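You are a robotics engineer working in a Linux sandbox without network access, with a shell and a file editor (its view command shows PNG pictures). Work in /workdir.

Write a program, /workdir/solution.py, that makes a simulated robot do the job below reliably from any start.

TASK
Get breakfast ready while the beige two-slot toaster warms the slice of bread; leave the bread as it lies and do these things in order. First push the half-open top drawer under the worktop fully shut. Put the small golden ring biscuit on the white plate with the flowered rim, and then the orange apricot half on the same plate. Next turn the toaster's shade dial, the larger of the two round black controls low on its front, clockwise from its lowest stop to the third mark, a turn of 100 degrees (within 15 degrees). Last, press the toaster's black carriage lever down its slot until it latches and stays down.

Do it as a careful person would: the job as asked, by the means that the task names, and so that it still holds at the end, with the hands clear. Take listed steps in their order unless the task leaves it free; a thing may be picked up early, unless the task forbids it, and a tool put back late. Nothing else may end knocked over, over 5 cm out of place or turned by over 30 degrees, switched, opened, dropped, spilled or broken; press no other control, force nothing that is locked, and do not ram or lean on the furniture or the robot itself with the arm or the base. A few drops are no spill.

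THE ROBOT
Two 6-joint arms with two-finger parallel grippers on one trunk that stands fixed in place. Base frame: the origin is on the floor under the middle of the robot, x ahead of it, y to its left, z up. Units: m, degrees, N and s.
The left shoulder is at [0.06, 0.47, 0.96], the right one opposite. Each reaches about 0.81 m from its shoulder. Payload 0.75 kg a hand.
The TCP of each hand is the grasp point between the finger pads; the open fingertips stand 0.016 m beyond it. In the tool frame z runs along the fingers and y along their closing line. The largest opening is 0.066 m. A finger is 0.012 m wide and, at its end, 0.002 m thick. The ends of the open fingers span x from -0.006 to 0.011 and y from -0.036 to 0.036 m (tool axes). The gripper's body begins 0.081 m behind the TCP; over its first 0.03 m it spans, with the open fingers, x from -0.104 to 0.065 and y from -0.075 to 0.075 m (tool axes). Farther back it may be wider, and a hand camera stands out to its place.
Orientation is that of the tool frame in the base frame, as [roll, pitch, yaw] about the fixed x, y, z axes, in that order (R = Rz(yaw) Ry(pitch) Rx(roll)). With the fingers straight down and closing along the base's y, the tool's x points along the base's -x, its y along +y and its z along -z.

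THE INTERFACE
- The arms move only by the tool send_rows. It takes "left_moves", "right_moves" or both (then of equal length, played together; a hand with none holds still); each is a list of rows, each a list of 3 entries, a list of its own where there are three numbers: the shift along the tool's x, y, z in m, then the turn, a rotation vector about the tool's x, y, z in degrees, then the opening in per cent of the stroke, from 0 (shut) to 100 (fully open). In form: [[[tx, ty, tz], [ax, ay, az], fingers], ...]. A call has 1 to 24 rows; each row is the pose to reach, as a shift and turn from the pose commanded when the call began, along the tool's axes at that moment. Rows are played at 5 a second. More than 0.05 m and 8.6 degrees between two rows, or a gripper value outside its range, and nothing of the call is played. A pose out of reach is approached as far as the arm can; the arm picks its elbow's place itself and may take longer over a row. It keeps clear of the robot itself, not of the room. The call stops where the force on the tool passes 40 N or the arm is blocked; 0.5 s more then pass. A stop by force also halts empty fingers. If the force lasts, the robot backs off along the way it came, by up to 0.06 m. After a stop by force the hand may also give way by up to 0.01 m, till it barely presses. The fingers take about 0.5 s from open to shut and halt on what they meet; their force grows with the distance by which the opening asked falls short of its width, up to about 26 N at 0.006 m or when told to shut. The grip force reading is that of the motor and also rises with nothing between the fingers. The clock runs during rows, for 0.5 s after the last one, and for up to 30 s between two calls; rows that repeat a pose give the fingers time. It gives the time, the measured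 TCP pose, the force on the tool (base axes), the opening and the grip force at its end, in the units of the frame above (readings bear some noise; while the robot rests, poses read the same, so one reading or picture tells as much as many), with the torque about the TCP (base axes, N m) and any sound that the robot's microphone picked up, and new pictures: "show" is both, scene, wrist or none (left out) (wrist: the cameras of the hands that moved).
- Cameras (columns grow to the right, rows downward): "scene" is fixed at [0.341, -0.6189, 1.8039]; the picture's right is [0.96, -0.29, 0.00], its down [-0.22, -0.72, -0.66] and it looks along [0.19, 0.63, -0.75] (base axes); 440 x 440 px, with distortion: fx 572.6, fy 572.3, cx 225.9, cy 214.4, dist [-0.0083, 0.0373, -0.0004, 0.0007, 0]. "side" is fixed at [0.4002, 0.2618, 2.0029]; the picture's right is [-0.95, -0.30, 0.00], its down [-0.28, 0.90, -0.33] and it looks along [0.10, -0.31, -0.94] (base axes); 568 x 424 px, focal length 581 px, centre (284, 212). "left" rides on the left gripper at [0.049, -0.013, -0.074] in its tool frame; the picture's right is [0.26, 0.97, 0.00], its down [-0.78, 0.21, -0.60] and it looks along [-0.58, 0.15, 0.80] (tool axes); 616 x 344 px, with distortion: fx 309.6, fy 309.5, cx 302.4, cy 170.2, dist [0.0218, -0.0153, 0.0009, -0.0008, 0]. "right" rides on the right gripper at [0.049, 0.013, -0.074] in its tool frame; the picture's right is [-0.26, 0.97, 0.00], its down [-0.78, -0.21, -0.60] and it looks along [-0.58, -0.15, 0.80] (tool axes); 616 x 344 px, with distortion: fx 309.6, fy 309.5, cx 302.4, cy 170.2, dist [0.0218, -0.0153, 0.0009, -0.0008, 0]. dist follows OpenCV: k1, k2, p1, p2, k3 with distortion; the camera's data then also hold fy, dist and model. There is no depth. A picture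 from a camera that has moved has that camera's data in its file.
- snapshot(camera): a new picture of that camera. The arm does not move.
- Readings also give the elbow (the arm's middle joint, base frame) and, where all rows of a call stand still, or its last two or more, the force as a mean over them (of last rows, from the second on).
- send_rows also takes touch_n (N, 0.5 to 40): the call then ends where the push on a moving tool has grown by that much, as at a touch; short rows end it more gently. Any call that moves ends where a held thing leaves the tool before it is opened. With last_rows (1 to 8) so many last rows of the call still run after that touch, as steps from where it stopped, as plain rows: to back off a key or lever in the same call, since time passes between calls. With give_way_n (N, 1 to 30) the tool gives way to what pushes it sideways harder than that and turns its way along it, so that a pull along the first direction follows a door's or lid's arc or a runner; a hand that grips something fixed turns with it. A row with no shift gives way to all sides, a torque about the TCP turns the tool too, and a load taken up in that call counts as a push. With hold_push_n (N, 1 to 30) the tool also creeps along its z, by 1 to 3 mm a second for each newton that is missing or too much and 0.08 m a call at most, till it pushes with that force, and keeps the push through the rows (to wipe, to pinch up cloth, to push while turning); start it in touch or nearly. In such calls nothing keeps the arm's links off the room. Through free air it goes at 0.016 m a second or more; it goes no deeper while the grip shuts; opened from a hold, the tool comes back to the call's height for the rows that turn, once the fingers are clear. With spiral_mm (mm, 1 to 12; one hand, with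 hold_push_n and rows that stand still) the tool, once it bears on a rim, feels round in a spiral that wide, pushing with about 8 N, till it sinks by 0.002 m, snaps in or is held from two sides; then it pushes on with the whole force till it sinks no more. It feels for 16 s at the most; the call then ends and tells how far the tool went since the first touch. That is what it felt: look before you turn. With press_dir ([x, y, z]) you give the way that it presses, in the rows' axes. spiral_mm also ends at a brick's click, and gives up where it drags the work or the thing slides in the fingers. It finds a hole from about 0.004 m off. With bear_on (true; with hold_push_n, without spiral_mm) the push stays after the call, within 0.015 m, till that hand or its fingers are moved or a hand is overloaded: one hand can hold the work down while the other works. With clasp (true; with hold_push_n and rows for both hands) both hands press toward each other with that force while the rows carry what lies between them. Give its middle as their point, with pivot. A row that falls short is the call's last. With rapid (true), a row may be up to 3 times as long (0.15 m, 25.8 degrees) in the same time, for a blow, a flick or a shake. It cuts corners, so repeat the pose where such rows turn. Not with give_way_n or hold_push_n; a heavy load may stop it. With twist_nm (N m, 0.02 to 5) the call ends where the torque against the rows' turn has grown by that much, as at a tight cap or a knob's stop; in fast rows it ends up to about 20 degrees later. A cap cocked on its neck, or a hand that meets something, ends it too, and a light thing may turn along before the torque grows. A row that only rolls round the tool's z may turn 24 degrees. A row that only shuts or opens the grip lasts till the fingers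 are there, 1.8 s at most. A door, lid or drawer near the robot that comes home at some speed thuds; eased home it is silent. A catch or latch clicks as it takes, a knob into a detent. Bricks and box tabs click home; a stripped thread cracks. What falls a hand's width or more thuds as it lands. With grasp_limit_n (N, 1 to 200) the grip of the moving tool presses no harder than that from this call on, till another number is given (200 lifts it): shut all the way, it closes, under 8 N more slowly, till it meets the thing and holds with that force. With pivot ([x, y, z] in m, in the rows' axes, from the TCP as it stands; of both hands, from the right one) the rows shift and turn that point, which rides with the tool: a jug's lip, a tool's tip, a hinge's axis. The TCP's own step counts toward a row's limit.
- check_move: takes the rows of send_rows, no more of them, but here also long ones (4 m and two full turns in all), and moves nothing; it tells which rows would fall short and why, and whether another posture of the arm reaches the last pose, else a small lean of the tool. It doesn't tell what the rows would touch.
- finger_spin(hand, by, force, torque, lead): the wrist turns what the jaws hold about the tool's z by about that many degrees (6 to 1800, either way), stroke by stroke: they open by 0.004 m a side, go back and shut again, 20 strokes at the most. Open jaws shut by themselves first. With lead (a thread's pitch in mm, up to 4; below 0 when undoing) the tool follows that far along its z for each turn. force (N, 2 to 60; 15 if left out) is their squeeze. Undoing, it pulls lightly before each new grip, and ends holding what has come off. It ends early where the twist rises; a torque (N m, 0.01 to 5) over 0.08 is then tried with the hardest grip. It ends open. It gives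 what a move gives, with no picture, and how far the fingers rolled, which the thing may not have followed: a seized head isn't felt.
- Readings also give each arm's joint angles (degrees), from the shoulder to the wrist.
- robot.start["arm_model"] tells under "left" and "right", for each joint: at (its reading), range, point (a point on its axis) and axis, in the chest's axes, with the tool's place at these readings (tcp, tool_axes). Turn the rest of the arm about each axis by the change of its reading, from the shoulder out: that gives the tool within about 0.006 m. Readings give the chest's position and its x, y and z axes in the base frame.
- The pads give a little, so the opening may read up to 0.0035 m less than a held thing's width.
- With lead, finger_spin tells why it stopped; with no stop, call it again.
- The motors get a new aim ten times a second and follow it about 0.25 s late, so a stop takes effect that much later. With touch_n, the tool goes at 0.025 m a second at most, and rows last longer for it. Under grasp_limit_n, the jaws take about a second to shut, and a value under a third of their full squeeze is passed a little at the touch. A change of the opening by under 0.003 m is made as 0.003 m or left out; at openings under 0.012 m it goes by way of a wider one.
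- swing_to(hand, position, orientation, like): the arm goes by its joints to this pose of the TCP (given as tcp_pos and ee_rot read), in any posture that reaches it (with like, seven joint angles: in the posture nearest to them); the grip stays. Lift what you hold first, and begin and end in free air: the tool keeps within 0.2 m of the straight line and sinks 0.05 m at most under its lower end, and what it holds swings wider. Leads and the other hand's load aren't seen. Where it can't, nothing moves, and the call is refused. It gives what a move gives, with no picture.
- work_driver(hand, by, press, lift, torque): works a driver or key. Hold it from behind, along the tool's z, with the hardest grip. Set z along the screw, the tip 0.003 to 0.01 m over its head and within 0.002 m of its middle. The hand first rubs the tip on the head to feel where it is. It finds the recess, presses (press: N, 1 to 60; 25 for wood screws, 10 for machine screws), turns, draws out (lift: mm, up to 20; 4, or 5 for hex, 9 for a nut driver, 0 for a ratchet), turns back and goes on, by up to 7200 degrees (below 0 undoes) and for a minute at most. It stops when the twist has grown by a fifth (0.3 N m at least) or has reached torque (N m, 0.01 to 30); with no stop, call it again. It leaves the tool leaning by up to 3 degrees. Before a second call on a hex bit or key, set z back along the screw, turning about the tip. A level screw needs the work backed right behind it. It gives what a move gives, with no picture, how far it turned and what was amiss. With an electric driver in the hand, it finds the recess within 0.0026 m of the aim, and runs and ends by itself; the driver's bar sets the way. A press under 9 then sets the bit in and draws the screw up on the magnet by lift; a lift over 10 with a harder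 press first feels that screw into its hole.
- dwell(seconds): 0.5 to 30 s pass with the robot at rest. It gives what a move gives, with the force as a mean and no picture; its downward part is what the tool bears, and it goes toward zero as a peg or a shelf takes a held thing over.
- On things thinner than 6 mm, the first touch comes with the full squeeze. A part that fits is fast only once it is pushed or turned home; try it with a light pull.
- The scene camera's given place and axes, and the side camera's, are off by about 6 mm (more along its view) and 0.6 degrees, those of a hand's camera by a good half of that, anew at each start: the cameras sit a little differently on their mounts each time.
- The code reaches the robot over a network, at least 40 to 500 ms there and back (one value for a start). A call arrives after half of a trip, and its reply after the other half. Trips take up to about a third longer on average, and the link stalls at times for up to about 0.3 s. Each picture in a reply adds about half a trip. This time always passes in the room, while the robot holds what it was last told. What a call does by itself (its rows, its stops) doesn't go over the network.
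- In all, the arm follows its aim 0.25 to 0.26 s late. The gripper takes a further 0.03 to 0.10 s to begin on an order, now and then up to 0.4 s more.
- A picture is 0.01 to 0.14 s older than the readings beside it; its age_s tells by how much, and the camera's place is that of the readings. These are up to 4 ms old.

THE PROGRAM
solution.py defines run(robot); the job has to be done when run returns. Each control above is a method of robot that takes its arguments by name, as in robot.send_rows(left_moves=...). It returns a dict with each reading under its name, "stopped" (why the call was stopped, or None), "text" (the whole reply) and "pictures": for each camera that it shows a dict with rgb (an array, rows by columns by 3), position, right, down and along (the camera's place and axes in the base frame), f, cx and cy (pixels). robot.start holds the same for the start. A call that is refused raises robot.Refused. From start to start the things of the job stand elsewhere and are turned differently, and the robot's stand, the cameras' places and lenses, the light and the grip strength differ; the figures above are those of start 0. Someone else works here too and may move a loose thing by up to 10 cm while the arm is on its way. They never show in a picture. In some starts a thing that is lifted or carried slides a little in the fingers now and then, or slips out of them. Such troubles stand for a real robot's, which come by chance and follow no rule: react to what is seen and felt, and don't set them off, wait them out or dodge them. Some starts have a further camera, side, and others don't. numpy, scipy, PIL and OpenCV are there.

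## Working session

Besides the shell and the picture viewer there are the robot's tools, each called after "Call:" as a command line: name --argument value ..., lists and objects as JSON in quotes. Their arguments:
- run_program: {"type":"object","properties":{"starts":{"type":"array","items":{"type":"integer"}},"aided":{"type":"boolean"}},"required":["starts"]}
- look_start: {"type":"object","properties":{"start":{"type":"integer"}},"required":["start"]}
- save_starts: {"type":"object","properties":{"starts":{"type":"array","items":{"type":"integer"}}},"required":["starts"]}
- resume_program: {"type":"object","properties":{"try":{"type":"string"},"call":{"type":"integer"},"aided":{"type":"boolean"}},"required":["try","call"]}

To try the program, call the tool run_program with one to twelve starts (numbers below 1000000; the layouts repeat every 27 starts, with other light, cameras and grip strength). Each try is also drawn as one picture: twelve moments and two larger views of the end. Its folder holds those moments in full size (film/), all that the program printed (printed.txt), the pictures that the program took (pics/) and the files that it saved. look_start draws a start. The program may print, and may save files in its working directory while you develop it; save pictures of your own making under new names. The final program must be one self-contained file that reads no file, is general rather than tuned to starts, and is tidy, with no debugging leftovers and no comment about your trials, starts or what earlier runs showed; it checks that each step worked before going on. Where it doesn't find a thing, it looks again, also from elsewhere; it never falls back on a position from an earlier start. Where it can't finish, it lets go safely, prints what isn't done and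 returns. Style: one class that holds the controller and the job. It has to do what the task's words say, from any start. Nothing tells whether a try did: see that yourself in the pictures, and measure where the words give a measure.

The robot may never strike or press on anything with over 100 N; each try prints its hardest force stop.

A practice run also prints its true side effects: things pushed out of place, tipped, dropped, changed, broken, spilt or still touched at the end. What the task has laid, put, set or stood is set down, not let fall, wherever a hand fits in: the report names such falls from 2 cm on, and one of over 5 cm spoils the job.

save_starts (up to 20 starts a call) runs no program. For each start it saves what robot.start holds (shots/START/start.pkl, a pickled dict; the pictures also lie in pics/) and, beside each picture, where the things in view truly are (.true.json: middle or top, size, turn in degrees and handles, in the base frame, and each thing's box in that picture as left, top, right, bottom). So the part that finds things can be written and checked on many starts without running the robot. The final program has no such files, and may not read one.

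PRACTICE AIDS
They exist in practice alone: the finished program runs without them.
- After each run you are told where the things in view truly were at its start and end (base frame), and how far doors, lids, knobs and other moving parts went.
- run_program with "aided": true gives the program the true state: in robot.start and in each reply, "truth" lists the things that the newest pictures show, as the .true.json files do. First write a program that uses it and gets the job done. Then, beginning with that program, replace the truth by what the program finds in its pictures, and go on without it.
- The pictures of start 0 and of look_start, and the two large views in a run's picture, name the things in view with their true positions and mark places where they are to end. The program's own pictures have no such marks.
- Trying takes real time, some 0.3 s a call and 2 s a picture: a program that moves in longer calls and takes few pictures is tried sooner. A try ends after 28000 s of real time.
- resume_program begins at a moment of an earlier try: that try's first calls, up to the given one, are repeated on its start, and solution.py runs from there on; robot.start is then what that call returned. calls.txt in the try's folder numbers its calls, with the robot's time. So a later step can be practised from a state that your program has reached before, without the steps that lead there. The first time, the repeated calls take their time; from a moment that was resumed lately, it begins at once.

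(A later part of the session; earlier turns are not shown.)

```bash
cd /workdir/dev; wc -l src/*.py hook.py exp_slip.py; cat src/a_head.py
```

```text
  533 src/a_head.py
  227 src/b_find.py
  389 src/c_job.py
   53 hook.py
   38 exp_slip.py
 1240 total
"""Breakfast: shut the drawer, plate the biscuit and the apricot, set the dial, press the lever.

The joint readings and the hand cameras' mounts are a little off, so each arm first calibrates
itself from pictures of the room. Things are then found roughly with the fixed cameras and
exactly with the camera of the hand that is to touch them. Lengths are in m, angles in degrees.
"""
from itertools import permutations, product
from types import SimpleNamespace as Record

import cv2
import numpy as np
from scipy.optimize import least_squares
from scipy.spatial.transform import Rotation

# The arms.
JOINTS = [0, 1, 3, 4, 5, 6]  # the readings that belong to real joints
REACH = 0.601  # from the shoulder to the wrist's centre
WRIST = 0.2  # from the wrist's centre to the TCP
STRIDE = 0.007  # of a push
# How far each joint rests from its aim after it has moved up, and after it has moved down.
LAGS = np.array([[-0.12, 0.3, -0.1, -0.2, -0.15, -0.2], [0.15, 2.75, 0.95, 0.2, 0.45, 0.2]])
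# Spread of the unknowns: six joint offsets, the camera's shift (mm) and the camera's turn.
SPREAD = np.array([1.3, 0.4, 0.4, 3, 1.5, 3.5, 3.5, 3.5, 3.5, 0.25, 0.25, 0.25])

# The hand, in tool axes.
STROKE = 0.066
TIP = np.array([0.0079, 0.0, 0.016])  # the fingertips' corner on the camera's side
FINGER = np.vstack([np.linspace((end, 0, 0.016), (root, flare, -0.05), 8)[1:]  # from its pad's plane
                    for end, root in ((0.0079, 0.027), (-0.005, -0.025)) for flare in (0, 0.029)])
BODY = np.array([(0.066, 0.023, -0.072), (0.02, 0.075, -0.081), (-0.104, 0.021, -0.096)])
GENTLE, FIRM = 4, 15  # N, the grips for food and for the dial

# Free poses of the left hand, mirrored for the right: x, y, z, heading, tilt, roll.
PARK = (0.30, 0.47, 1.15, 0, 5, 0)
SURVEY = [(0.33, 0.56, 1.10, -25, 15, 0), (0.36, 0.44, 1.05, -10, 20, 35),
          (0.34, 0.32, 1.00, -10, 5, -25), (0.36, 0.20, 0.97, 0, 15, 0),
          (0.40, 0.12, 1.08, 10, 10, 0), (0.46, 0.20, 1.12, -15, 25, -35),
          (0.48, 0.32, 1.06, -25, 30, 20), (0.42, 0.42, 1.16, -15, 20, 0)]

# The kitchen.
TOP, THICKNESS = 0.91, 0.04  # of the worktop
FRONT_DEPTH = 0.02  # the TCP gets this far under the worktop only when the drawer is shut
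UP = np.array([0.0, 0.0, 1.0])
AHEAD = np.array([1.0, 0.0, 0.0])
PLATE_RADIUS, PLATE_WELL, PLATE_RIM, PLATE_FLOOR = 0.10, 0.063, 0.021, 0.005
PLATE_PROFILE = [PLATE_WELL, PLATE_RADIUS, 0.115, 0.12], [PLATE_FLOOR, PLATE_RIM, PLATE_RIM, 0]
BISCUIT, APRICOT = 'ring biscuit', 'apricot half'
MIDDLE = {BISCUIT: 0.005, APRICOT: 0.0085}  # how high their middles lie
LEAST_WIDTH = 0.024  # a grip that shuts farther holds neither
RELEASE = 0.056  # an opening that frees either
# Ways to take a food, the easy one first: the opening, the hand's greatest swerve, the least
# clearance, and the least clearance at its rough place that is worth a closer look.
GRIPS = [Record(opening=STROKE, swerve=30, gap=0.004, hope=0),
         Record(opening=RELEASE, swerve=80, gap=-0.003, hope=-0.03)]
SHADE = 100  # the dial's turn from its lowest stop
DIAL_WIDTH, DIAL_LENGTH, BUTTON_LENGTH = 0.022, 0.012, 0.006
MARK_LEAD, PADDLE_LEAD = 0.0085, 0.012  # how much farther out than the dial's middle they are


def turn(vector):
    """Rotation matrix of a rotation vector."""
    return cv2.Rodrigues(np.radians(np.asarray(vector, float)))[0]


def turn_vector(matrix):
    return Rotation.from_matrix(matrix).as_rotvec(degrees=True)


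def hand_axes(heading, tilt, roll=0):
    """Tool axes with the fingers tilted from straight down toward a heading, camera below."""
    return turn([0, 0, heading]) @ turn([0, 180 - tilt, 0]) @ turn([0, 0, roll])


def unit(v):
    return v / np.linalg.norm(v, axis=-1, keepdims=True)


def bearing(v):
    return np.degrees(np.arctan2(v[1], v[0]))


def toward(heading):
    return turn([0, 0, heading]) @ AHEAD


def apart(a, b):
    """Level distance between two places."""
    return np.linalg.norm((a - b)[..., :2], axis=-1)


def crossing(places, rays):
    """The point nearest to all these rays, and by how much each misses it."""
    across = np.eye(3) - np.einsum('ni,nj->nij', rays, rays)
    point = np.linalg.lstsq(across.sum(0), np.einsum('nij,nj->i', across, places), rcond=None)[0]
    return point, np.linalg.norm(np.einsum('nij,nj->ni', across, point - places), axis=1)


class Breakfast:
    """The controller of both arms and the job. A step that can't be done raises RuntimeError."""

    def __init__(self, robot):
        self.robot = robot
        self.state = robot.start
        self.arms = self.left, self.right = self.new_arm('left', 1), self.new_arm('right', -1)
        self.fixed_cameras = [n for n in robot.start['pictures'] if n not in ('left', 'right')]
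        self.edge = self.plate = self.toaster = self.toaster_arm = None
        self.clicks = 0  # how many have been heard
        self.taken = []  # where other food lies, from the plate's middle

    # ---- Arm model

    def new_arm(self, name, side):
        model = self.state['arm_model'][name]
        chest = np.array(self.state['chest position'])
        points = np.array(model['point'])[JOINTS] + chest
        arm = Record(name=name, side=side, points=points, shoulder=points[1],
                     at=np.array(model['at'])[JOINTS], axes=unit(np.array(model['axis'])[JOINTS]),
                     tcp=np.array(model['tcp']) + chest,
                     tool=Rotation.from_matrix(np.transpose(model['tool_axes'])).as_matrix(),
                     errors=np.zeros(12), base=np.zeros(3), lags=LAGS, opening=STROKE, free=True,
                     parked=True, load=None, stop=None)
        arm.aim = self.joints(arm)
        place, axes, _ = self.forward(arm, arm.aim)
        view = self.new_view(self.state['pictures'][name])
        arm.mount = axes.T @ (view.place - place), axes.T @ view.axes
        return arm

    def joints(self, arm):
        """The joint readings, refined by the finer reading of the TCP."""
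        q = np.array(self.state[arm.name + '_joint angles'])[JOINTS]
        place, _, jacobian = self.forward(arm, q)
        return q + np.degrees(np.linalg.pinv(jacobian[:3]) @ (self.state[arm.name + '_tcp_pos'] - place))

    @staticmethod
    def forward(arm, q):
        """TCP, tool axes and Jacobian at these joint angles."""
        spin, shift, axes, points = np.eye(3), np.zeros(3), [], []
        for axis, point, angle in zip(arm.axes, arm.points, q - arm.at):
            axes.append(spin @ axis)
            points.append(spin @ point + shift)
            spin = spin @ turn(axis * angle)
            shift = points[-1] - spin @ point
        place = spin @ arm.tcp + shift
        return place, spin @ arm.tool, np.hstack([np.cross(axes, place - points), axes]).T

    def inverse(self, arm, place, axes, q):
        """The joint angles near q that give this pose."""
        for _ in range(100):
            now, now_axes, jacobian = self.forward(arm, q)
            miss = np.r_[place - now, np.radians(turn_vector(axes @ now_axes.T))]
            if np.abs(miss).max() < 2e-5:
                return q
            step = np.linalg.solve(jacobian.T @ jacobian + 1e-6 * np.eye(6), jacobian.T @ miss)
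            q = q + np.degrees(step * min(1, 0.25 / np.abs(step).max()))
        raise RuntimeError(f'the {arm.name} arm cannot reach {np.round(place, 2)}')

    @staticmethod
    def excess(arm, place, axes):
        """The way by which this pose lies beyond the arm's reach."""
        stretch = place - WRIST * axes[:, 2] - arm.shoulder - arm.base
        return unit(stretch) * max(0, np.linalg.norm(stretch) - REACH)

    def solve(self, arm, place, axes, q):
        """The joint readings near q at which the tool truly has this pose, drawn into reach."""
        place = place - self.excess(arm, place, axes) - arm.base
        return self.inverse(arm, place, axes, q + arm.errors[:6]) - arm.errors[:6]

    def pose(self, arm):
        """Where the tool truly is."""
        place, axes, _ = self.forward(arm, self.joints(arm) + arm.errors[:6])
        return place + arm.base, axes

    # ---- Motion

    def swing(self, arm, place, axes):
        """A long move through free air, by the joints, with the wrist unflipped."""
        waist = arm.axes[0, 2] * bearing(place - arm.shoulder)
        q = (self.solve(arm, place, axes, np.array([waist, 10, 80, 0, 40, 0])) + 180) % 360 - 180
        if abs(q[3]) > 90:
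            q[3:] = q[3] - 180 * np.sign(q[3]), -q[4], q[5] - 180 * np.sign(q[5])
        q, arm.parked = self.solve(arm, place, axes, q), False
        if not self.insist(arm, lambda: self.aim_at(arm, q)):
            self.steady(arm)
            raise RuntimeError(f'the {arm.name} arm met something on its way')

    def aim_at(self, arm, q):
        """Sends the joints to this aim. False if the robot stopped on the way."""
        place, axes, _ = self.forward(arm, q)
        try:
            reply = self.robot.swing_to(
                hand=arm.name, position=place.tolist(), like=np.insert(q, 2, 0).tolist(),
                orientation=Rotation.from_matrix(axes).as_euler('xyz', degrees=True).tolist())
        except self.robot.Refused:
            return self.play(arm, [q])
        arm.aim = q
        return self.went_well(arm, reply)

    def went_well(self, arm, reply):
        """Takes in the reply to a move. False if the robot stopped on the way."""
        self.state, arm.stop = reply, reply['stopped']
        self.clicks += 'click' in reply.get('heard', '')
        if arm.stop:
            arm.aim = self.joints(arm)
        return not arm.stop

    def station(self, arm, pose):
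        x, y, z, heading, tilt, roll = pose
        self.swing(arm, np.array([x, arm.side * y, z]),
                   hand_axes(arm.side * heading, tilt, arm.side * roll))

    def steady(self, arm):
        """Sets the aim at which the arm stays where it is and bears on nothing."""
        stop = arm.stop
        for _ in range(3):
            if self.aim_at(arm, self.joints(arm) - [0.4, 0.6] @ arm.lags):
                break
        arm.stop = stop

    def insist(self, arm, move):
        """Repeats a move that is stopped by force, for as long as it gains ground.

        Near full stretch, the joints' friction alone can read as enough force for a stop.
        """
        idle = 0
        for _ in range(16):
            before = self.pose(arm)[0]
            if move():
                return True
            idle += np.linalg.norm(self.pose(arm)[0] - before) < 0.004
            if idle > 2 or 'passed its limit' not in arm.stop:
                break
        return False

    def play(self, arm, aims, **options):
        """Sends joint aims as rows. False if the robot stopped on the way."""
        steps = []
        for last, aim in zip([arm.aim] + aims, aims):
            (a, a_axes, _), (b, b_axes, _) = self.forward(arm, last), self.forward(arm, aim)
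            count = max(np.linalg.norm(b - a) / 0.04, np.linalg.norm(turn_vector(a_axes.T @ b_axes)) / 7)
            steps += list(np.linspace(last, aim, int(count) + 2)[1:])
        for first in range(0, len(steps), 24):
            origin, frame, _ = self.forward(arm, arm.aim)
            rows = []
            for arm.aim in steps[first:first + 24]:
                place, axes, _ = self.forward(arm, arm.aim)
                rows.append([((place - origin) @ frame).tolist(), turn_vector(frame.T @ axes).tolist(),
                             min(100, 100 * arm.opening / STROKE)])
            if not self.went_well(arm, self.robot.send_rows(**{arm.name + '_moves': rows}, **options)):
                self.steady(arm)
                return False
        return True

    def follow(self, arm, poses, touching=False):
        """Leads the tool through these poses, aiming beyond each joint's lag.

        A move that ends in free air corrects the lags by what it misses its end.
        """
        q = rest = self.joints(arm)
        lag, way, aims = np.clip(q - arm.aim, arm.lags[0] - 0.3, arm.lags[1] + 0.3), np.zeros(6), []
        for place, axes in poses:
            q = self.solve(arm, place, axes, q)
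            moving = np.abs(q - rest) > 0.1
            way, rest = np.where(moving, np.sign(q - rest), way), np.where(moving, q, rest)
            lag = np.where(moving, np.where(way > 0, *arm.lags), lag)
            aims.append(q - lag)
        if not self.play(arm, aims + aims[-1:]):
            return False
        if not touching:
            miss = np.clip(self.joints(arm) - q, -0.6, 0.6)
            arm.lags = np.clip(arm.lags + 0.2 * np.abs(way) * miss, LAGS - 0.7, LAGS + 0.7)
        return True

    def glide(self, arm, place, axes=None, step=0.02, touching=False):
        """A straight move, which goes on along its line after a stop. False if it falls short."""
        start, start_axes = self.pose(arm)
        spin = np.zeros(3) if axes is None else turn_vector(axes @ start_axes.T)
        count = max(np.linalg.norm(place - start) / step, np.linalg.norm(spin) / 6)
        line = [(start + share * (place - start), turn(share * spin) @ start_axes)
                for share in np.linspace(0, 1, int(count) + 2)]

        def move():
            nearest = np.argmin([np.linalg.norm(point - self.pose(arm)[0]) for point, _ in line])
            return self.follow(arm, line[nearest + 1:] or line[-1:], touching)

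        return self.insist(arm, move) or np.linalg.norm(place - self.pose(arm)[0]) < 0.008

    def shift(self, arm, way, step=0.02):
        return self.glide(arm, self.pose(arm)[0] + way, step=step)

    def press(self, arm, way, patience):
        """Pushes along a way in short strides, keeping to its line.

        It ends at a click, or when so many strides near the way's end have brought it no farther.
        """
        (start, axes), clicks, stops = self.pose(arm), self.clicks, 0
        length, way, gone = np.linalg.norm(way), unit(way), [0] * (patience + 1)
        for _ in range(int(3 * length / STRIDE)):
            q = self.joints(arm)
            ahead = self.solve(arm, start + (gone[-1] + STRIDE) * way, axes, q)
            stops += not self.play(arm, [arm.aim + ahead - q])
            gone.append((self.pose(arm)[0] - start) @ way)
            stalled = gone[-1] > 0.7 * length and gone[-1] - gone[-1 - patience] < 0.0015
            if self.clicks > clicks or stalled or stops > 2 * patience or gone[-1] > length:
                return

    def fingers(self, arm, opening, force=FIRM):
        """Opens or shuts the grip with the arm bearing on nothing, and gives the opening."""
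        self.steady(arm)
        arm.opening = min(opening, STROKE)
        self.play(arm, [arm.aim], grasp_limit_n=force)
        return self.width(arm)

    def width(self, arm):
        """The opening, once the fingers are at rest."""
        name = arm.name + '_gripper_width'
        for _ in range(12):
            before = self.state[name]
            if abs(before - arm.opening) < 0.002:
                break
            self.play(arm, [arm.aim])
            if abs(self.state[name] - before) < 0.0006:
                break
        return self.state[name]

    def park(self, arm):
        """Draws the hand back from whatever it is at, and out of the cameras' way."""
        if not arm.parked:
            place, axes = self.pose(arm)
            back = -0.08 * toward(bearing(axes[:, 2]))
            self.shift(arm, back + 0.04 * UP if place[2] > TOP else 2 * back)
            if arm.opening < STROKE:
                self.fingers(arm, STROKE)
            self.station(arm, PARK)
            arm.parked = True

    # ---- Pictures

    @staticmethod
    def new_view(picture):
        """A picture with its camera, and its colours relative to the white things in it."""
        rgb = cv2.GaussianBlur(picture['rgb'].astype(np.float32), (0, 0), 0.7) + 4
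        rgb /= np.median(rgb[rgb[..., 2] >= np.percentile(rgb[..., 2], 92)], axis=0)
        axes = np.c_[picture['right'], picture['down'], picture['along']]
        return Record(
            raw=picture['rgb'], red=rgb[..., 0], green=rgb[..., 1] / rgb[..., 0],
            yellow=1 - rgb[..., 2] / rgb[..., 0], free=np.ones(rgb.shape[:2], bool),
            place=np.array(picture['position']), axes=Rotation.from_matrix(axes).as_matrix(),
            lens=np.array([[picture['f'], 0, picture['cx'] - 0.5],
                           [0, picture.get('fy', picture['f']), picture['cy'] - 0.5], [0, 0, 1.0]]),
            warp=np.array(picture.get('dist', np.zeros(5)), float))

    def camera_pose(self, arm, view, errors):
        """Where the hand's camera truly was for a view, given the arm's errors."""
        place, axes, _ = self.forward(arm, view.joints + errors[:6])
        return (place + arm.base + axes @ (view.mount[0] + errors[6:9] / 1000),
                axes @ view.mount[1] @ turn(errors[9:]))

    def look(self, arm):
        """A new view from the hand's camera, once the arm has settled."""
        self.state = self.robot.dwell(seconds=0.5)
        view = self.snapshot(arm.name)
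        view.joints = self.joints(arm)
        place, axes, _ = self.forward(arm, view.joints)
        view.mount = axes.T @ (view.place - place), axes.T @ view.axes
        view.place, view.axes = self.camera_pose(arm, view, arm.errors)
        view.free = view.free & arm.free
        return view

    def look_at(self, arm, target, heading, distance, steepness, tilt, aside=0):
        """A view of a place from this far off and this many degrees above it."""
        axes = hand_axes(heading, tilt)
        camera = target - distance * turn([0, 0, heading]) @ turn([0, steepness, 0]) @ AHEAD
        place = camera + aside * axes[:, 1] - axes @ arm.mount[0]
        if np.linalg.norm(place - self.pose(arm)[0]) < 0.15:
            self.glide(arm, place, axes, step=0.03)
        else:
            self.swing(arm, place, axes)
        return self.look(arm)

    def snapshot(self, camera):
        return self.new_view(self.robot.snapshot(camera=camera)['pictures'][camera])

    @staticmethod
    def sights(view, pixels):
        """Directions of these pixels in the camera's own axes."""
        flat = cv2.undistortPoints(np.reshape(pixels, (-1, 1, 2)).astype(float), view.lens, view.warp)
        return unit(np.c_[flat[:, 0], np.ones(len(flat))])

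    def rays(self, view, pixels):
        return self.sights(view, pixels) @ view.axes.T

    def on_plane(self, view, pixels, point, normal=UP):
        rays = self.rays(view, pixels)
        return view.place + rays * ((point - view.place) @ normal / (rays @ normal))[:, None]

    @staticmethod
    def project(view, points):
        """Pixels of these points; far outside the picture for points beside or behind it."""
        local = (points - view.place) @ view.axes
        flat = local[..., :2] / np.maximum(local[..., 2:], 1e-6)
        radius2 = np.minimum((flat ** 2).sum(-1, keepdims=True), 1.6)
        flat *= 1 + radius2 * (view.warp[0] + radius2 * view.warp[1])
        return np.clip(flat * np.diag(view.lens)[:2] + view.lens[:2, 2], -1e4, 1e4)

    def sample(self, view, image, points):
        """The image's values at these points; NaN where they are not in sight."""
        pixels = self.project(view, points).astype(np.float32)
        image = np.where(view.free, image, np.nan).astype(np.float32)
        values = cv2.remap(image, pixels.reshape(len(pixels), -1, 2), None, cv2.INTER_LINEAR,
                           borderValue=np.nan)
        return values.reshape(points.shape[:-1])

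    # ---- Calibration

    def survey(self, arm, poses, variant=0):
        """Views from these free poses, shifted a little for each variant."""
        views = []
        for pose in poses:
            self.station(arm, np.add(pose, variant * np.array([-0.02, 0.02, 0.02, 5, 4, 8])))
            views.append(self.look(arm))
        self.station(arm, PARK)
        arm.parked = True
        arm.views += views
        return views

    def calibrate(self, arm):
        """Surveys the room and fits the arm's errors so that all its views agree."""
        arm.views = [self.look(arm)]
        for variant in range(3):
            self.survey(arm, SURVEY, variant)
            if self.fit_errors(arm, arm.views):
                return
        raise RuntimeError(f'the {arm.name} arm could not be calibrated')

    def align(self):
        """Turns and shifts each arm's frame so that both have the worktop's edge in one place."""
        edges = [self.edge_in(self.placed(arm, arm.views), arm.shoulder[1]) for arm in self.arms]
        self.edge = np.mean([x for x, _, _ in edges])
        for arm, (x, skew, rise) in zip(self.arms, edges):
            arm.errors[0] += skew * arm.axes[0, 2]
            arm.base = np.array([self.edge - x, 0, -rise])
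            self.placed(arm, arm.views)

    def placed(self, arm, views):
        """The views, with their cameras put where the arm's errors say."""
        for view in views:
            view.place, view.axes = self.camera_pose(arm, view, arm.errors)
            view.free = arm.free
        return views

    def fit_errors(self, arm, views):
        """Fits arm.errors to matched features and to the fingertips; True if the fit is sound."""
        brightest = np.max([view.raw.max(axis=2) for view in views], axis=0)
        mounted = Record(**{**vars(views[0]), 'place': arm.mount[0], 'axes': arm.mount[1]})
        arm.free = self.between_fingers(mounted, brightest)
        first, second, sights_1, sights_2 = self.match(views, arm.free)
        corners = TIP + [[0, -0.0335, 0], [0, 0.0335, 0]]
        corner_sights = self.fingertips(mounted, brightest, corners)
        focal = views[0].lens[0, 0]

        def gaps(errors):
            """By how many pixels the two rays of each match miss each other."""
            places, axes = map(np.array, zip(*(self.camera_pose(arm, v, errors) for v in views)))
            base = places[second] - places[first]
            ray_1 = np.einsum('nij,nj->ni', axes[first], sights_1)
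            ray_2 = np.einsum('nij,nj->ni', axes[second], sights_2)
            normal_1, normal_2 = np.cross(base, ray_1), np.cross(base, ray_2)
            return focal * (normal_1 * ray_2).sum(1) / np.sqrt((normal_1 ** 2 + normal_2 ** 2).sum(1))

        def misfit(errors, scale):
            tips = unit(corners - arm.mount[0] - errors[6:9] / 1000) @ arm.mount[1] @ turn(errors[9:])
            gap = gaps(errors) / scale
            return np.r_[weights * gap / (1 + gap ** 2) ** 0.35,
                         focal * (tips - corner_sights).ravel() / 0.3, errors / SPREAD]

        _, pair, counts = np.unique(first * len(views) + second, return_inverse=True, return_counts=True)
        weights, errors = np.minimum(1, np.sqrt(12 / counts[pair])), np.zeros(12)
        for scale in (16, 6, 2, 0.6):
            errors = least_squares(misfit, errors, x_scale=SPREAD, args=(scale,)).x
        arm.errors = errors
        fitting = np.abs(gaps(errors)) < 1
        return fitting.sum() >= 150 and fitting.mean() > 0.6

    def match(self, views, free):
        """Features seen in two views: both views' numbers and the feature's direction in each."""
        sift, features = cv2.SIFT_create(contrastThreshold=0.015), []
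        for number, view in enumerate(views):
            grey = cv2.GaussianBlur(cv2.cvtColor(view.raw, cv2.COLOR_RGB2GRAY), (0, 0), 0.6)
            keys, looks = sift.detectAndCompute(grey, cv2.erode(free.astype(np.uint8), np.ones((5, 5))))
            if len(keys) >= 12:
                features.append((number, self.sights(view, np.array([k.pt for k in keys]) - 0.25),
                                 np.sqrt(looks / looks.sum(axis=1, keepdims=True))))
        found = []
        for n, (first, sights_1, looks_1) in enumerate(features):
            for second, sights_2, looks_2 in features[n + 1:]:
                pairs = [(sights_1[best.queryIdx], sights_2[best.trainIdx])
                         for best, other in cv2.BFMatcher().knnMatch(looks_1, looks_2, k=2)
                         if best.distance < 0.75 * other.distance]
                if len(pairs) < 12:
                    continue
                a, b = np.swapaxes(pairs, 0, 1)
                _, agree = cv2.findEssentialMat(a[:, :2] / a[:, 2:], b[:, :2] / b[:, 2:], np.eye(3),
                                                cv2.RANSAC, 0.999, 1 / views[0].lens[0, 0])
                if agree is not None and agree.sum() >= 12:
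                    found += [(first, second, *pair) for pair, ok in zip(pairs, agree.ravel()) if ok]
        if not found:
            raise RuntimeError('the hand camera shows nothing to calibrate by')
        return map(np.array, zip(*found))

    def between_fingers(self, mounted, brightest):
        """The pixels that the open fingers, dark in every view, leave free."""
        near = np.zeros(brightest.shape, np.uint8)
        finger = np.vstack([TIP, FINGER, 1.2 * FINGER - 0.2 * TIP]) + [0, STROKE / 2, 0]
        for points in (finger, finger * [1, -1, 1]):
            cv2.fillConvexPoly(near, cv2.convexHull(self.project(mounted, points).astype(np.int32)), 1)
        dark = cv2.GaussianBlur(brightest, (0, 0), 1) < 0.55 * np.percentile(brightest, 85)
        return cv2.dilate(cv2.dilate(near, np.ones((61, 61))) & dark, np.ones((7, 7))) == 0

    def fingertips(self, mounted, brightest, corners):
        """Directions of the fingertips' corners."""
        pixels = []
        for corner in corners:
            outward = np.array([1, -0.9 * np.sign(corner[1]), 0.3]) / 1000
            guess, beyond = self.project(mounted, np.array([corner, corner + outward]))
            patch = cv2.getRectSubPix(brightest.astype(np.float32), (101, 101), tuple(guess))
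            patch = cv2.resize(patch, None, fx=4, fy=4, interpolation=cv2.INTER_CUBIC)
            dark = (patch < np.percentile(patch, [2, 75]).mean()).astype(np.uint8)
            _, labels, stats, _ = cv2.connectedComponentsWithStats(dark)
            finger = np.argwhere(labels == 1 + stats[1:, cv2.CC_STAT_AREA].argmax())[:, ::-1]
            finger = (finger + 0.5) / 4 - 50.5 + guess
            lead = finger @ unit(beyond - guess)
            pixels.append(finger[lead > lead.max() - 1].mean(axis=0))
        return self.sights(mounted, pixels)
```

```bash
cd /workdir/dev; cat src/b_find.py
```

```text
    # ---- Finding things in views

    def foods(self, view):
        """The bite-sized golden things that are wholly in sight, the brightest first."""
        golden = (1 - view.green < 0.68 * view.yellow) & (view.red > 0.2) & view.free
        golden = np.where(golden, view.yellow, 0)
        peak = cv2.dilate(cv2.blur(golden, (2, 2)), np.ones((15, 15)))
        mask = ((golden > 0.66 * peak) & (peak > 0.48)).astype(np.uint8)
        mask = cv2.morphologyEx(mask, cv2.MORPH_CLOSE, np.ones((3, 3)))
        found = []
        for outline in cv2.findContours(mask, cv2.RETR_EXTERNAL, cv2.CHAIN_APPROX_NONE)[0]:
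            if cv2.contourArea(cv2.convexHull(outline)) < 40:
                continue
            spread = outline[:, 0] - outline[:, 0].mean(axis=0)
            half = spread @ np.linalg.eigh(spread.T @ spread)[1][:, 1] > 0
            for parts in ([outline], [outline[half], outline[~half]]):  # two may touch
                foods = [self.food_in(view, mask, cv2.convexHull(part)) for part in parts]
                if all(foods):
                    found += foods
                    break
        return sorted(found, key=lambda food: -food.light)

    def food_in(self, view, mask, hull):
        """The food with this hull, if its size and colour fit and it lies on something white."""
        if self.rays(view, hull)[:, 2].max() > -0.1:
            return None
        body = cv2.fillConvexPoly(np.zeros_like(mask), hull, 1)
        pixel, flesh = np.argwhere(body).mean(axis=0)[::-1], (body & mask) > 0
        place = self.on_plane(view, pixel, (TOP + 0.007) * UP)[0]
        sight = unit(place - view.place)
        across = unit(np.cross(sight, UP))
        rim = self.on_plane(view, hull, place, sight)
        width, depth = np.ptp(rim @ across), np.ptp(rim @ np.cross(across, sight))
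        yellow, light = np.median(view.yellow[flesh]), np.median(view.red[flesh])
        in_sight = cv2.erode(view.free.astype(np.uint8), np.ones((3, 3)), borderValue=0)
        if not (0.026 < width < 0.056 and 0.3 < depth / width < 1.5 and in_sight[body > 0].all()
                and yellow > 0.48 and light > 0.55 and flesh.sum() > 0.45 * body.sum()
                and self.surround(view, body, (view.yellow < 0.45) & (view.red > 0.2)) > 0.4
                and min(apart(place, arm.shoulder) for arm in self.arms) < REACH + WRIST):
            return None
        inside = cv2.distanceTransform(body, cv2.DIST_L2, 3)
        core = np.percentile((view.yellow * view.red)[inside > 0.6 * inside.max()], 20)
        kind = BISCUIT if core < 0.48 else APRICOT  # the ring has its hole there
        return Record(kind=kind, light=light, pixel=pixel, place=place,
                      on_rim=self.on_plane(view, pixel, (TOP + PLATE_RIM) * UP)[0])

    def food_near(self, view, kind, spot, radius):
        """Where the food nearest to a spot lies on that spot's surface, or None."""
        middle = MIDDLE[kind] * UP
        seen = [self.on_plane(view, food.pixel, spot + middle)[0] - middle for food in self.foods(view)]
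        return min((place for place in seen if apart(place, spot) < radius),
                   key=lambda place: apart(place, spot), default=None)

    @staticmethod
    def surround(view, body, wanted):
        """The share of wanted pixels round a shape."""
        band = (cv2.dilate(body, np.ones((11, 11))) > cv2.dilate(body, np.ones((7, 7)))) & view.free
        return wanted[band].sum() / max(band.sum(), 1)

    def plate_in(self, view, near, radius):
        """The middle of the plate's rim, which is whiter than the worktop, or None."""
        angles = np.linspace(0, 2 * np.pi, 60, endpoint=False)
        circle = np.c_[np.cos(angles), np.sin(angles), 0 * angles]
        tint = np.where(view.red > 0.3, view.yellow, np.maximum(view.yellow, 0.15))
        best = np.r_[near[:2], TOP + PLATE_RIM]
        for span, step, margin in ((radius, 0.006, 0.007), (0.008, 0.001, 0.003)):
            shifts = np.arange(-span, span + 1e-6, step)
            middles = best + np.stack(np.meshgrid(shifts, shifts, [0]), axis=-1).reshape(-1, 1, 3)
            inner, outer = (self.sample(view, tint, middles + (PLATE_RADIUS + d) * circle)
                            for d in (-margin, margin))
            steps = np.where(inner < 0.1, np.clip((outer - inner) / 0.06, -1, 1), -0.3)
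            seen = np.isfinite(inner + outer)
            scores = np.where(seen, steps, 0).sum(axis=1) / np.maximum(seen.sum(axis=1), 40)
            best = middles[scores.argmax(), 0]
            if span == radius and scores.max() < 0.55:
                return None
        return best

    @staticmethod
    def black_parts(view):
        """What is much darker than the surface round it."""
        surface = cv2.morphologyEx(view.red, cv2.MORPH_CLOSE, np.ones((75, 75)))
        return (view.red < 0.42 * surface).astype(np.uint8)

    def on_beige(self, view, mask):
        """Hull, middle and area of each convex shape in the mask that has beige round it."""
        beige = (view.yellow > 0.15) & (view.green > 0.7) & (view.green < 1.02) & (view.red > 0.2)
        for outline in cv2.findContours(mask, cv2.RETR_LIST, cv2.CHAIN_APPROX_NONE)[0]:
            hull = cv2.convexHull(outline)
            area = cv2.contourArea(hull)
            if area > 25 and cv2.contourArea(outline) > 0.8 * area:
                body = cv2.fillConvexPoly(np.zeros_like(mask), hull, 1)
                if mask[body > 0].mean() > 0.75 and self.surround(view, body, beige) > 0.65:
                    yield hull, np.argwhere(body).mean(axis=0)[::-1], body.sum()

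    def knobs_in(self, view):
        """Round black things on beige, each with its ray and its width as an angle."""
        knobs = []
        for hull, pixel, area in self.on_beige(view, self.black_parts(view)):
            ray = self.rays(view, pixel)[0]
            rim = np.linalg.norm(self.rays(view, hull) - ray, axis=1)
            if rim.min() > 0.62 * rim.max():
                width = 2 * np.sqrt(area / np.pi * (ray @ view.axes[:, 2]) ** 3) / view.lens[0, 0]
                knobs.append(Record(pixel=pixel, ray=ray, width=width))
        return knobs

    def controls_in(self, view):
        """Rays to the toaster's dial and to the smaller button level beside it, or None."""
        for dial, button in permutations(self.knobs_in(view), 2):
            distance = DIAL_WIDTH / dial.width
            beside = (button.ray - dial.ray) * distance
            if (1.4 < dial.width / button.width < 3.3 and 0.03 < np.linalg.norm(beside) < 0.08
                    and abs(beside[2]) < 0.025 and abs(view.place[2] + distance * dial.ray[2] - TOP - 0.04) < 0.05):
                return dial.ray, button.ray
        return None

    def toaster_in(self, views):
        """The dial's middle and the way into the toaster's front, from two views or more; or None."""
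        seen = [(view.place, *rays) for view in views if (rays := self.controls_in(view))]
        while len(seen) > 1:
            places, to_dial, to_button = np.swapaxes(seen, 0, 1)
            (dial, misses), (button, _) = crossing(places, to_dial), crossing(places, to_button)
            if misses.max() > 0.003:
                del seen[misses.argmax()]
            elif (to_dial @ to_dial.T).min() > np.cos(np.radians(12)):
                break
            else:
                inward = AHEAD
                for _ in range(3):
                    inward = np.cross(button - (DIAL_LENGTH - BUTTON_LENGTH) / 2 * inward - dial, UP)
                    inward = unit(inward) * np.sign(inward[0])
                return Record(dial=dial, inward=inward)
        return None

    def on_front(self, view, image, point, lefts, ups):
        """The image laid onto the plane through a point along the toaster's front, and that grid."""
        left = np.cross(UP, self.toaster.inward)
        grid = point + lefts[None, :, None] * left + ups[:, None, None] * UP
        return self.sample(view, image, grid), grid

    def pointer_in(self, view, knob):
        """Where the dial's white mark points, clockwise from straight up, or None."""
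        inward = self.toaster.inward
        middle = self.on_plane(view, knob.pixel, self.toaster.dial, inward)[0] - MARK_LEAD * inward
        steps = np.arange(-0.01, 0.01001, 0.0002)
        face, _ = self.on_front(view, view.red * (1 - view.yellow), middle, -steps, steps)
        right, up = np.meshgrid(steps, steps)
        face = np.where(np.hypot(right, up) < 0.0098, np.nan_to_num(face), 0)
        core = np.where(np.hypot(right, up) < 0.008, face, 0)
        black, white = np.median(face), core.max()
        if white <= 2 * black:
            return None
        _, labels = cv2.connectedComponents((face > (black + white) / 2).astype(np.uint8))
        mark = np.stack([up, right], axis=-1)[labels == labels.flat[core.argmax()]]
        if len(mark) < 50:
            return None
        along = np.linalg.eigh(np.cov(mark.T))[1][:, 1]
        outward = along @ unit(mark.mean(axis=0))
        return bearing(along * outward) if abs(outward) > 0.9 else None

    def paddle_in(self, view):
        """The middle of the lever's paddle, a black bar with beige all round it, or None."""
        plane = self.toaster.dial - PADDLE_LEAD * self.toaster.inward
        lefts, ups = np.arange(-0.04, 0.09, 0.001), np.arange(0.01, 0.16, 0.001)
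        lit, grid = self.on_front(view, view.red * (1 + view.yellow), plane, lefts, ups)
        if np.isfinite(lit).mean() < 0.3:
            return None
        beige = np.nan_to_num(np.interp(lit / np.nanpercentile(lit, 60), [0.2, 0.55], [0, 1]), nan=0.5)
        bar, end = cv2.blur(beige, (31, 9)), cv2.blur(beige, (7, 9))
        sides = [np.roll(bar, shift, axis=0) for shift in (-11, 11)]
        sides += [np.roll(end, shift, axis=1) for shift in (-23, 23)]
        scores = (np.mean(sides, axis=0) + np.min(sides, axis=0)) / 2 - bar
        return grid.reshape(-1, 3)[scores.argmax()] if scores.max() > 0.4 else None

    def edge_in(self, views, y):
        """The white worktop's lower front edge: its x at this y, its skew and how much too high it is."""
        xs, ys = np.arange(0.35, 0.8, 0.001), np.arange(-0.8, 0.8, 0.02)
        grid = np.stack(np.meshgrid(xs, ys, [TOP - THICKNESS]), axis=-1)[:, :, 0]
        points, slants = [], []
        for view in views:
            light = self.sample(view, view.red * (1 - view.yellow), grid).clip(0, 0.6)
            steps = np.nan_to_num(sum(np.roll(light, -n, 1) - np.roll(light, n, 1) for n in range(1, 9)) / 8)
            found = grid[np.arange(len(ys)), steps.argmax(axis=1)][steps.max(axis=1) > 0.2]
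            points += list(found)
            slants += list((found - view.place)[:, 0] / (found - view.place)[:, 2])
        if len(points) < 40:
            raise RuntimeError("the worktop's edge is not in sight")
        points = np.array(points)
        terms = np.c_[np.ones(len(points)), points[:, 1] - y, np.negative(slants)]
        fit = np.array([np.median(points[:, 0]), 0, 0])
        for scale in (0.01, 0.003, 0.001):
            fit = least_squares(lambda f: terms @ f - points[:, 0], fit, loss='cauchy', f_scale=scale).x
        return fit[0], np.degrees(fit[1]), fit[2]

    def handle_in(self, views, nearest, farthest):
        """The middle of a bright bar just under the worktop that all views agree on, or None."""
        xs, ys = np.arange(nearest, farthest, 0.003), np.arange(-0.7, 0.7, 0.01)
        zs = np.arange(TOP - 0.16, TOP - 0.07, 0.003)
        grid = np.stack(np.meshgrid(xs, ys, zs, indexing='ij'), axis=-1)
        votes = 0
        for view in views:
            bright = cv2.dilate(view.red, np.ones((3, 3)))
            thin = cv2.morphologyEx(bright, cv2.MORPH_TOPHAT, np.ones((21, 21)))
            votes += np.nan_to_num(np.interp(self.sample(view, thin, grid), [0, 0.15, 0.25], [-1.2, 0, 0.4]))
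        votes = np.clip(votes, 0, None)
        lengths = votes.sum(axis=1)
        i, k = np.unravel_index(lengths.argmax(), lengths.shape)
        if (votes[i, :, k] > 0.5).sum() < 10:
            return None
        return np.array([xs[i], np.median(ys[votes[i, :, k] > 0.5]), zs[k]])

    def level_near(self, views, place):
        """The worktop's height round a place: where its specks coincide in two views. May be None."""
        shifts = np.arange(-0.1, 0.1, 0.001)
        grid = np.r_[place[:2], TOP] + np.stack(np.meshgrid(shifts, shifts, [0]), axis=-1)[:, :, 0]
        specks = []
        for view in views:
            detail = view.red / cv2.GaussianBlur(view.red, (0, 0), 4) - 1
            bare = (view.yellow < 0.35) & (view.red > 0.35) & (np.abs(detail) < 0.25)
            specks.append(np.where(cv2.erode(bare.astype(np.uint8), np.ones((13, 13))), np.clip(detail, -0.06, 0.06), np.nan))
        heights, scores = np.arange(-0.015, 0.0151, 0.0005), []
        for height in heights:
            a, b = (self.sample(view, image, grid + height * UP) for view, image in zip(views, specks))
            both = np.isfinite(a + b) & (apart(grid, self.plate) > PLATE_RADIUS + 0.025)
            scores.append(np.corrcoef(a[both], b[both])[0, 1] if both.sum() > 2000 else 0)
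        return TOP + heights[np.argmax(scores)] if max(scores) > 0.15 else None
```

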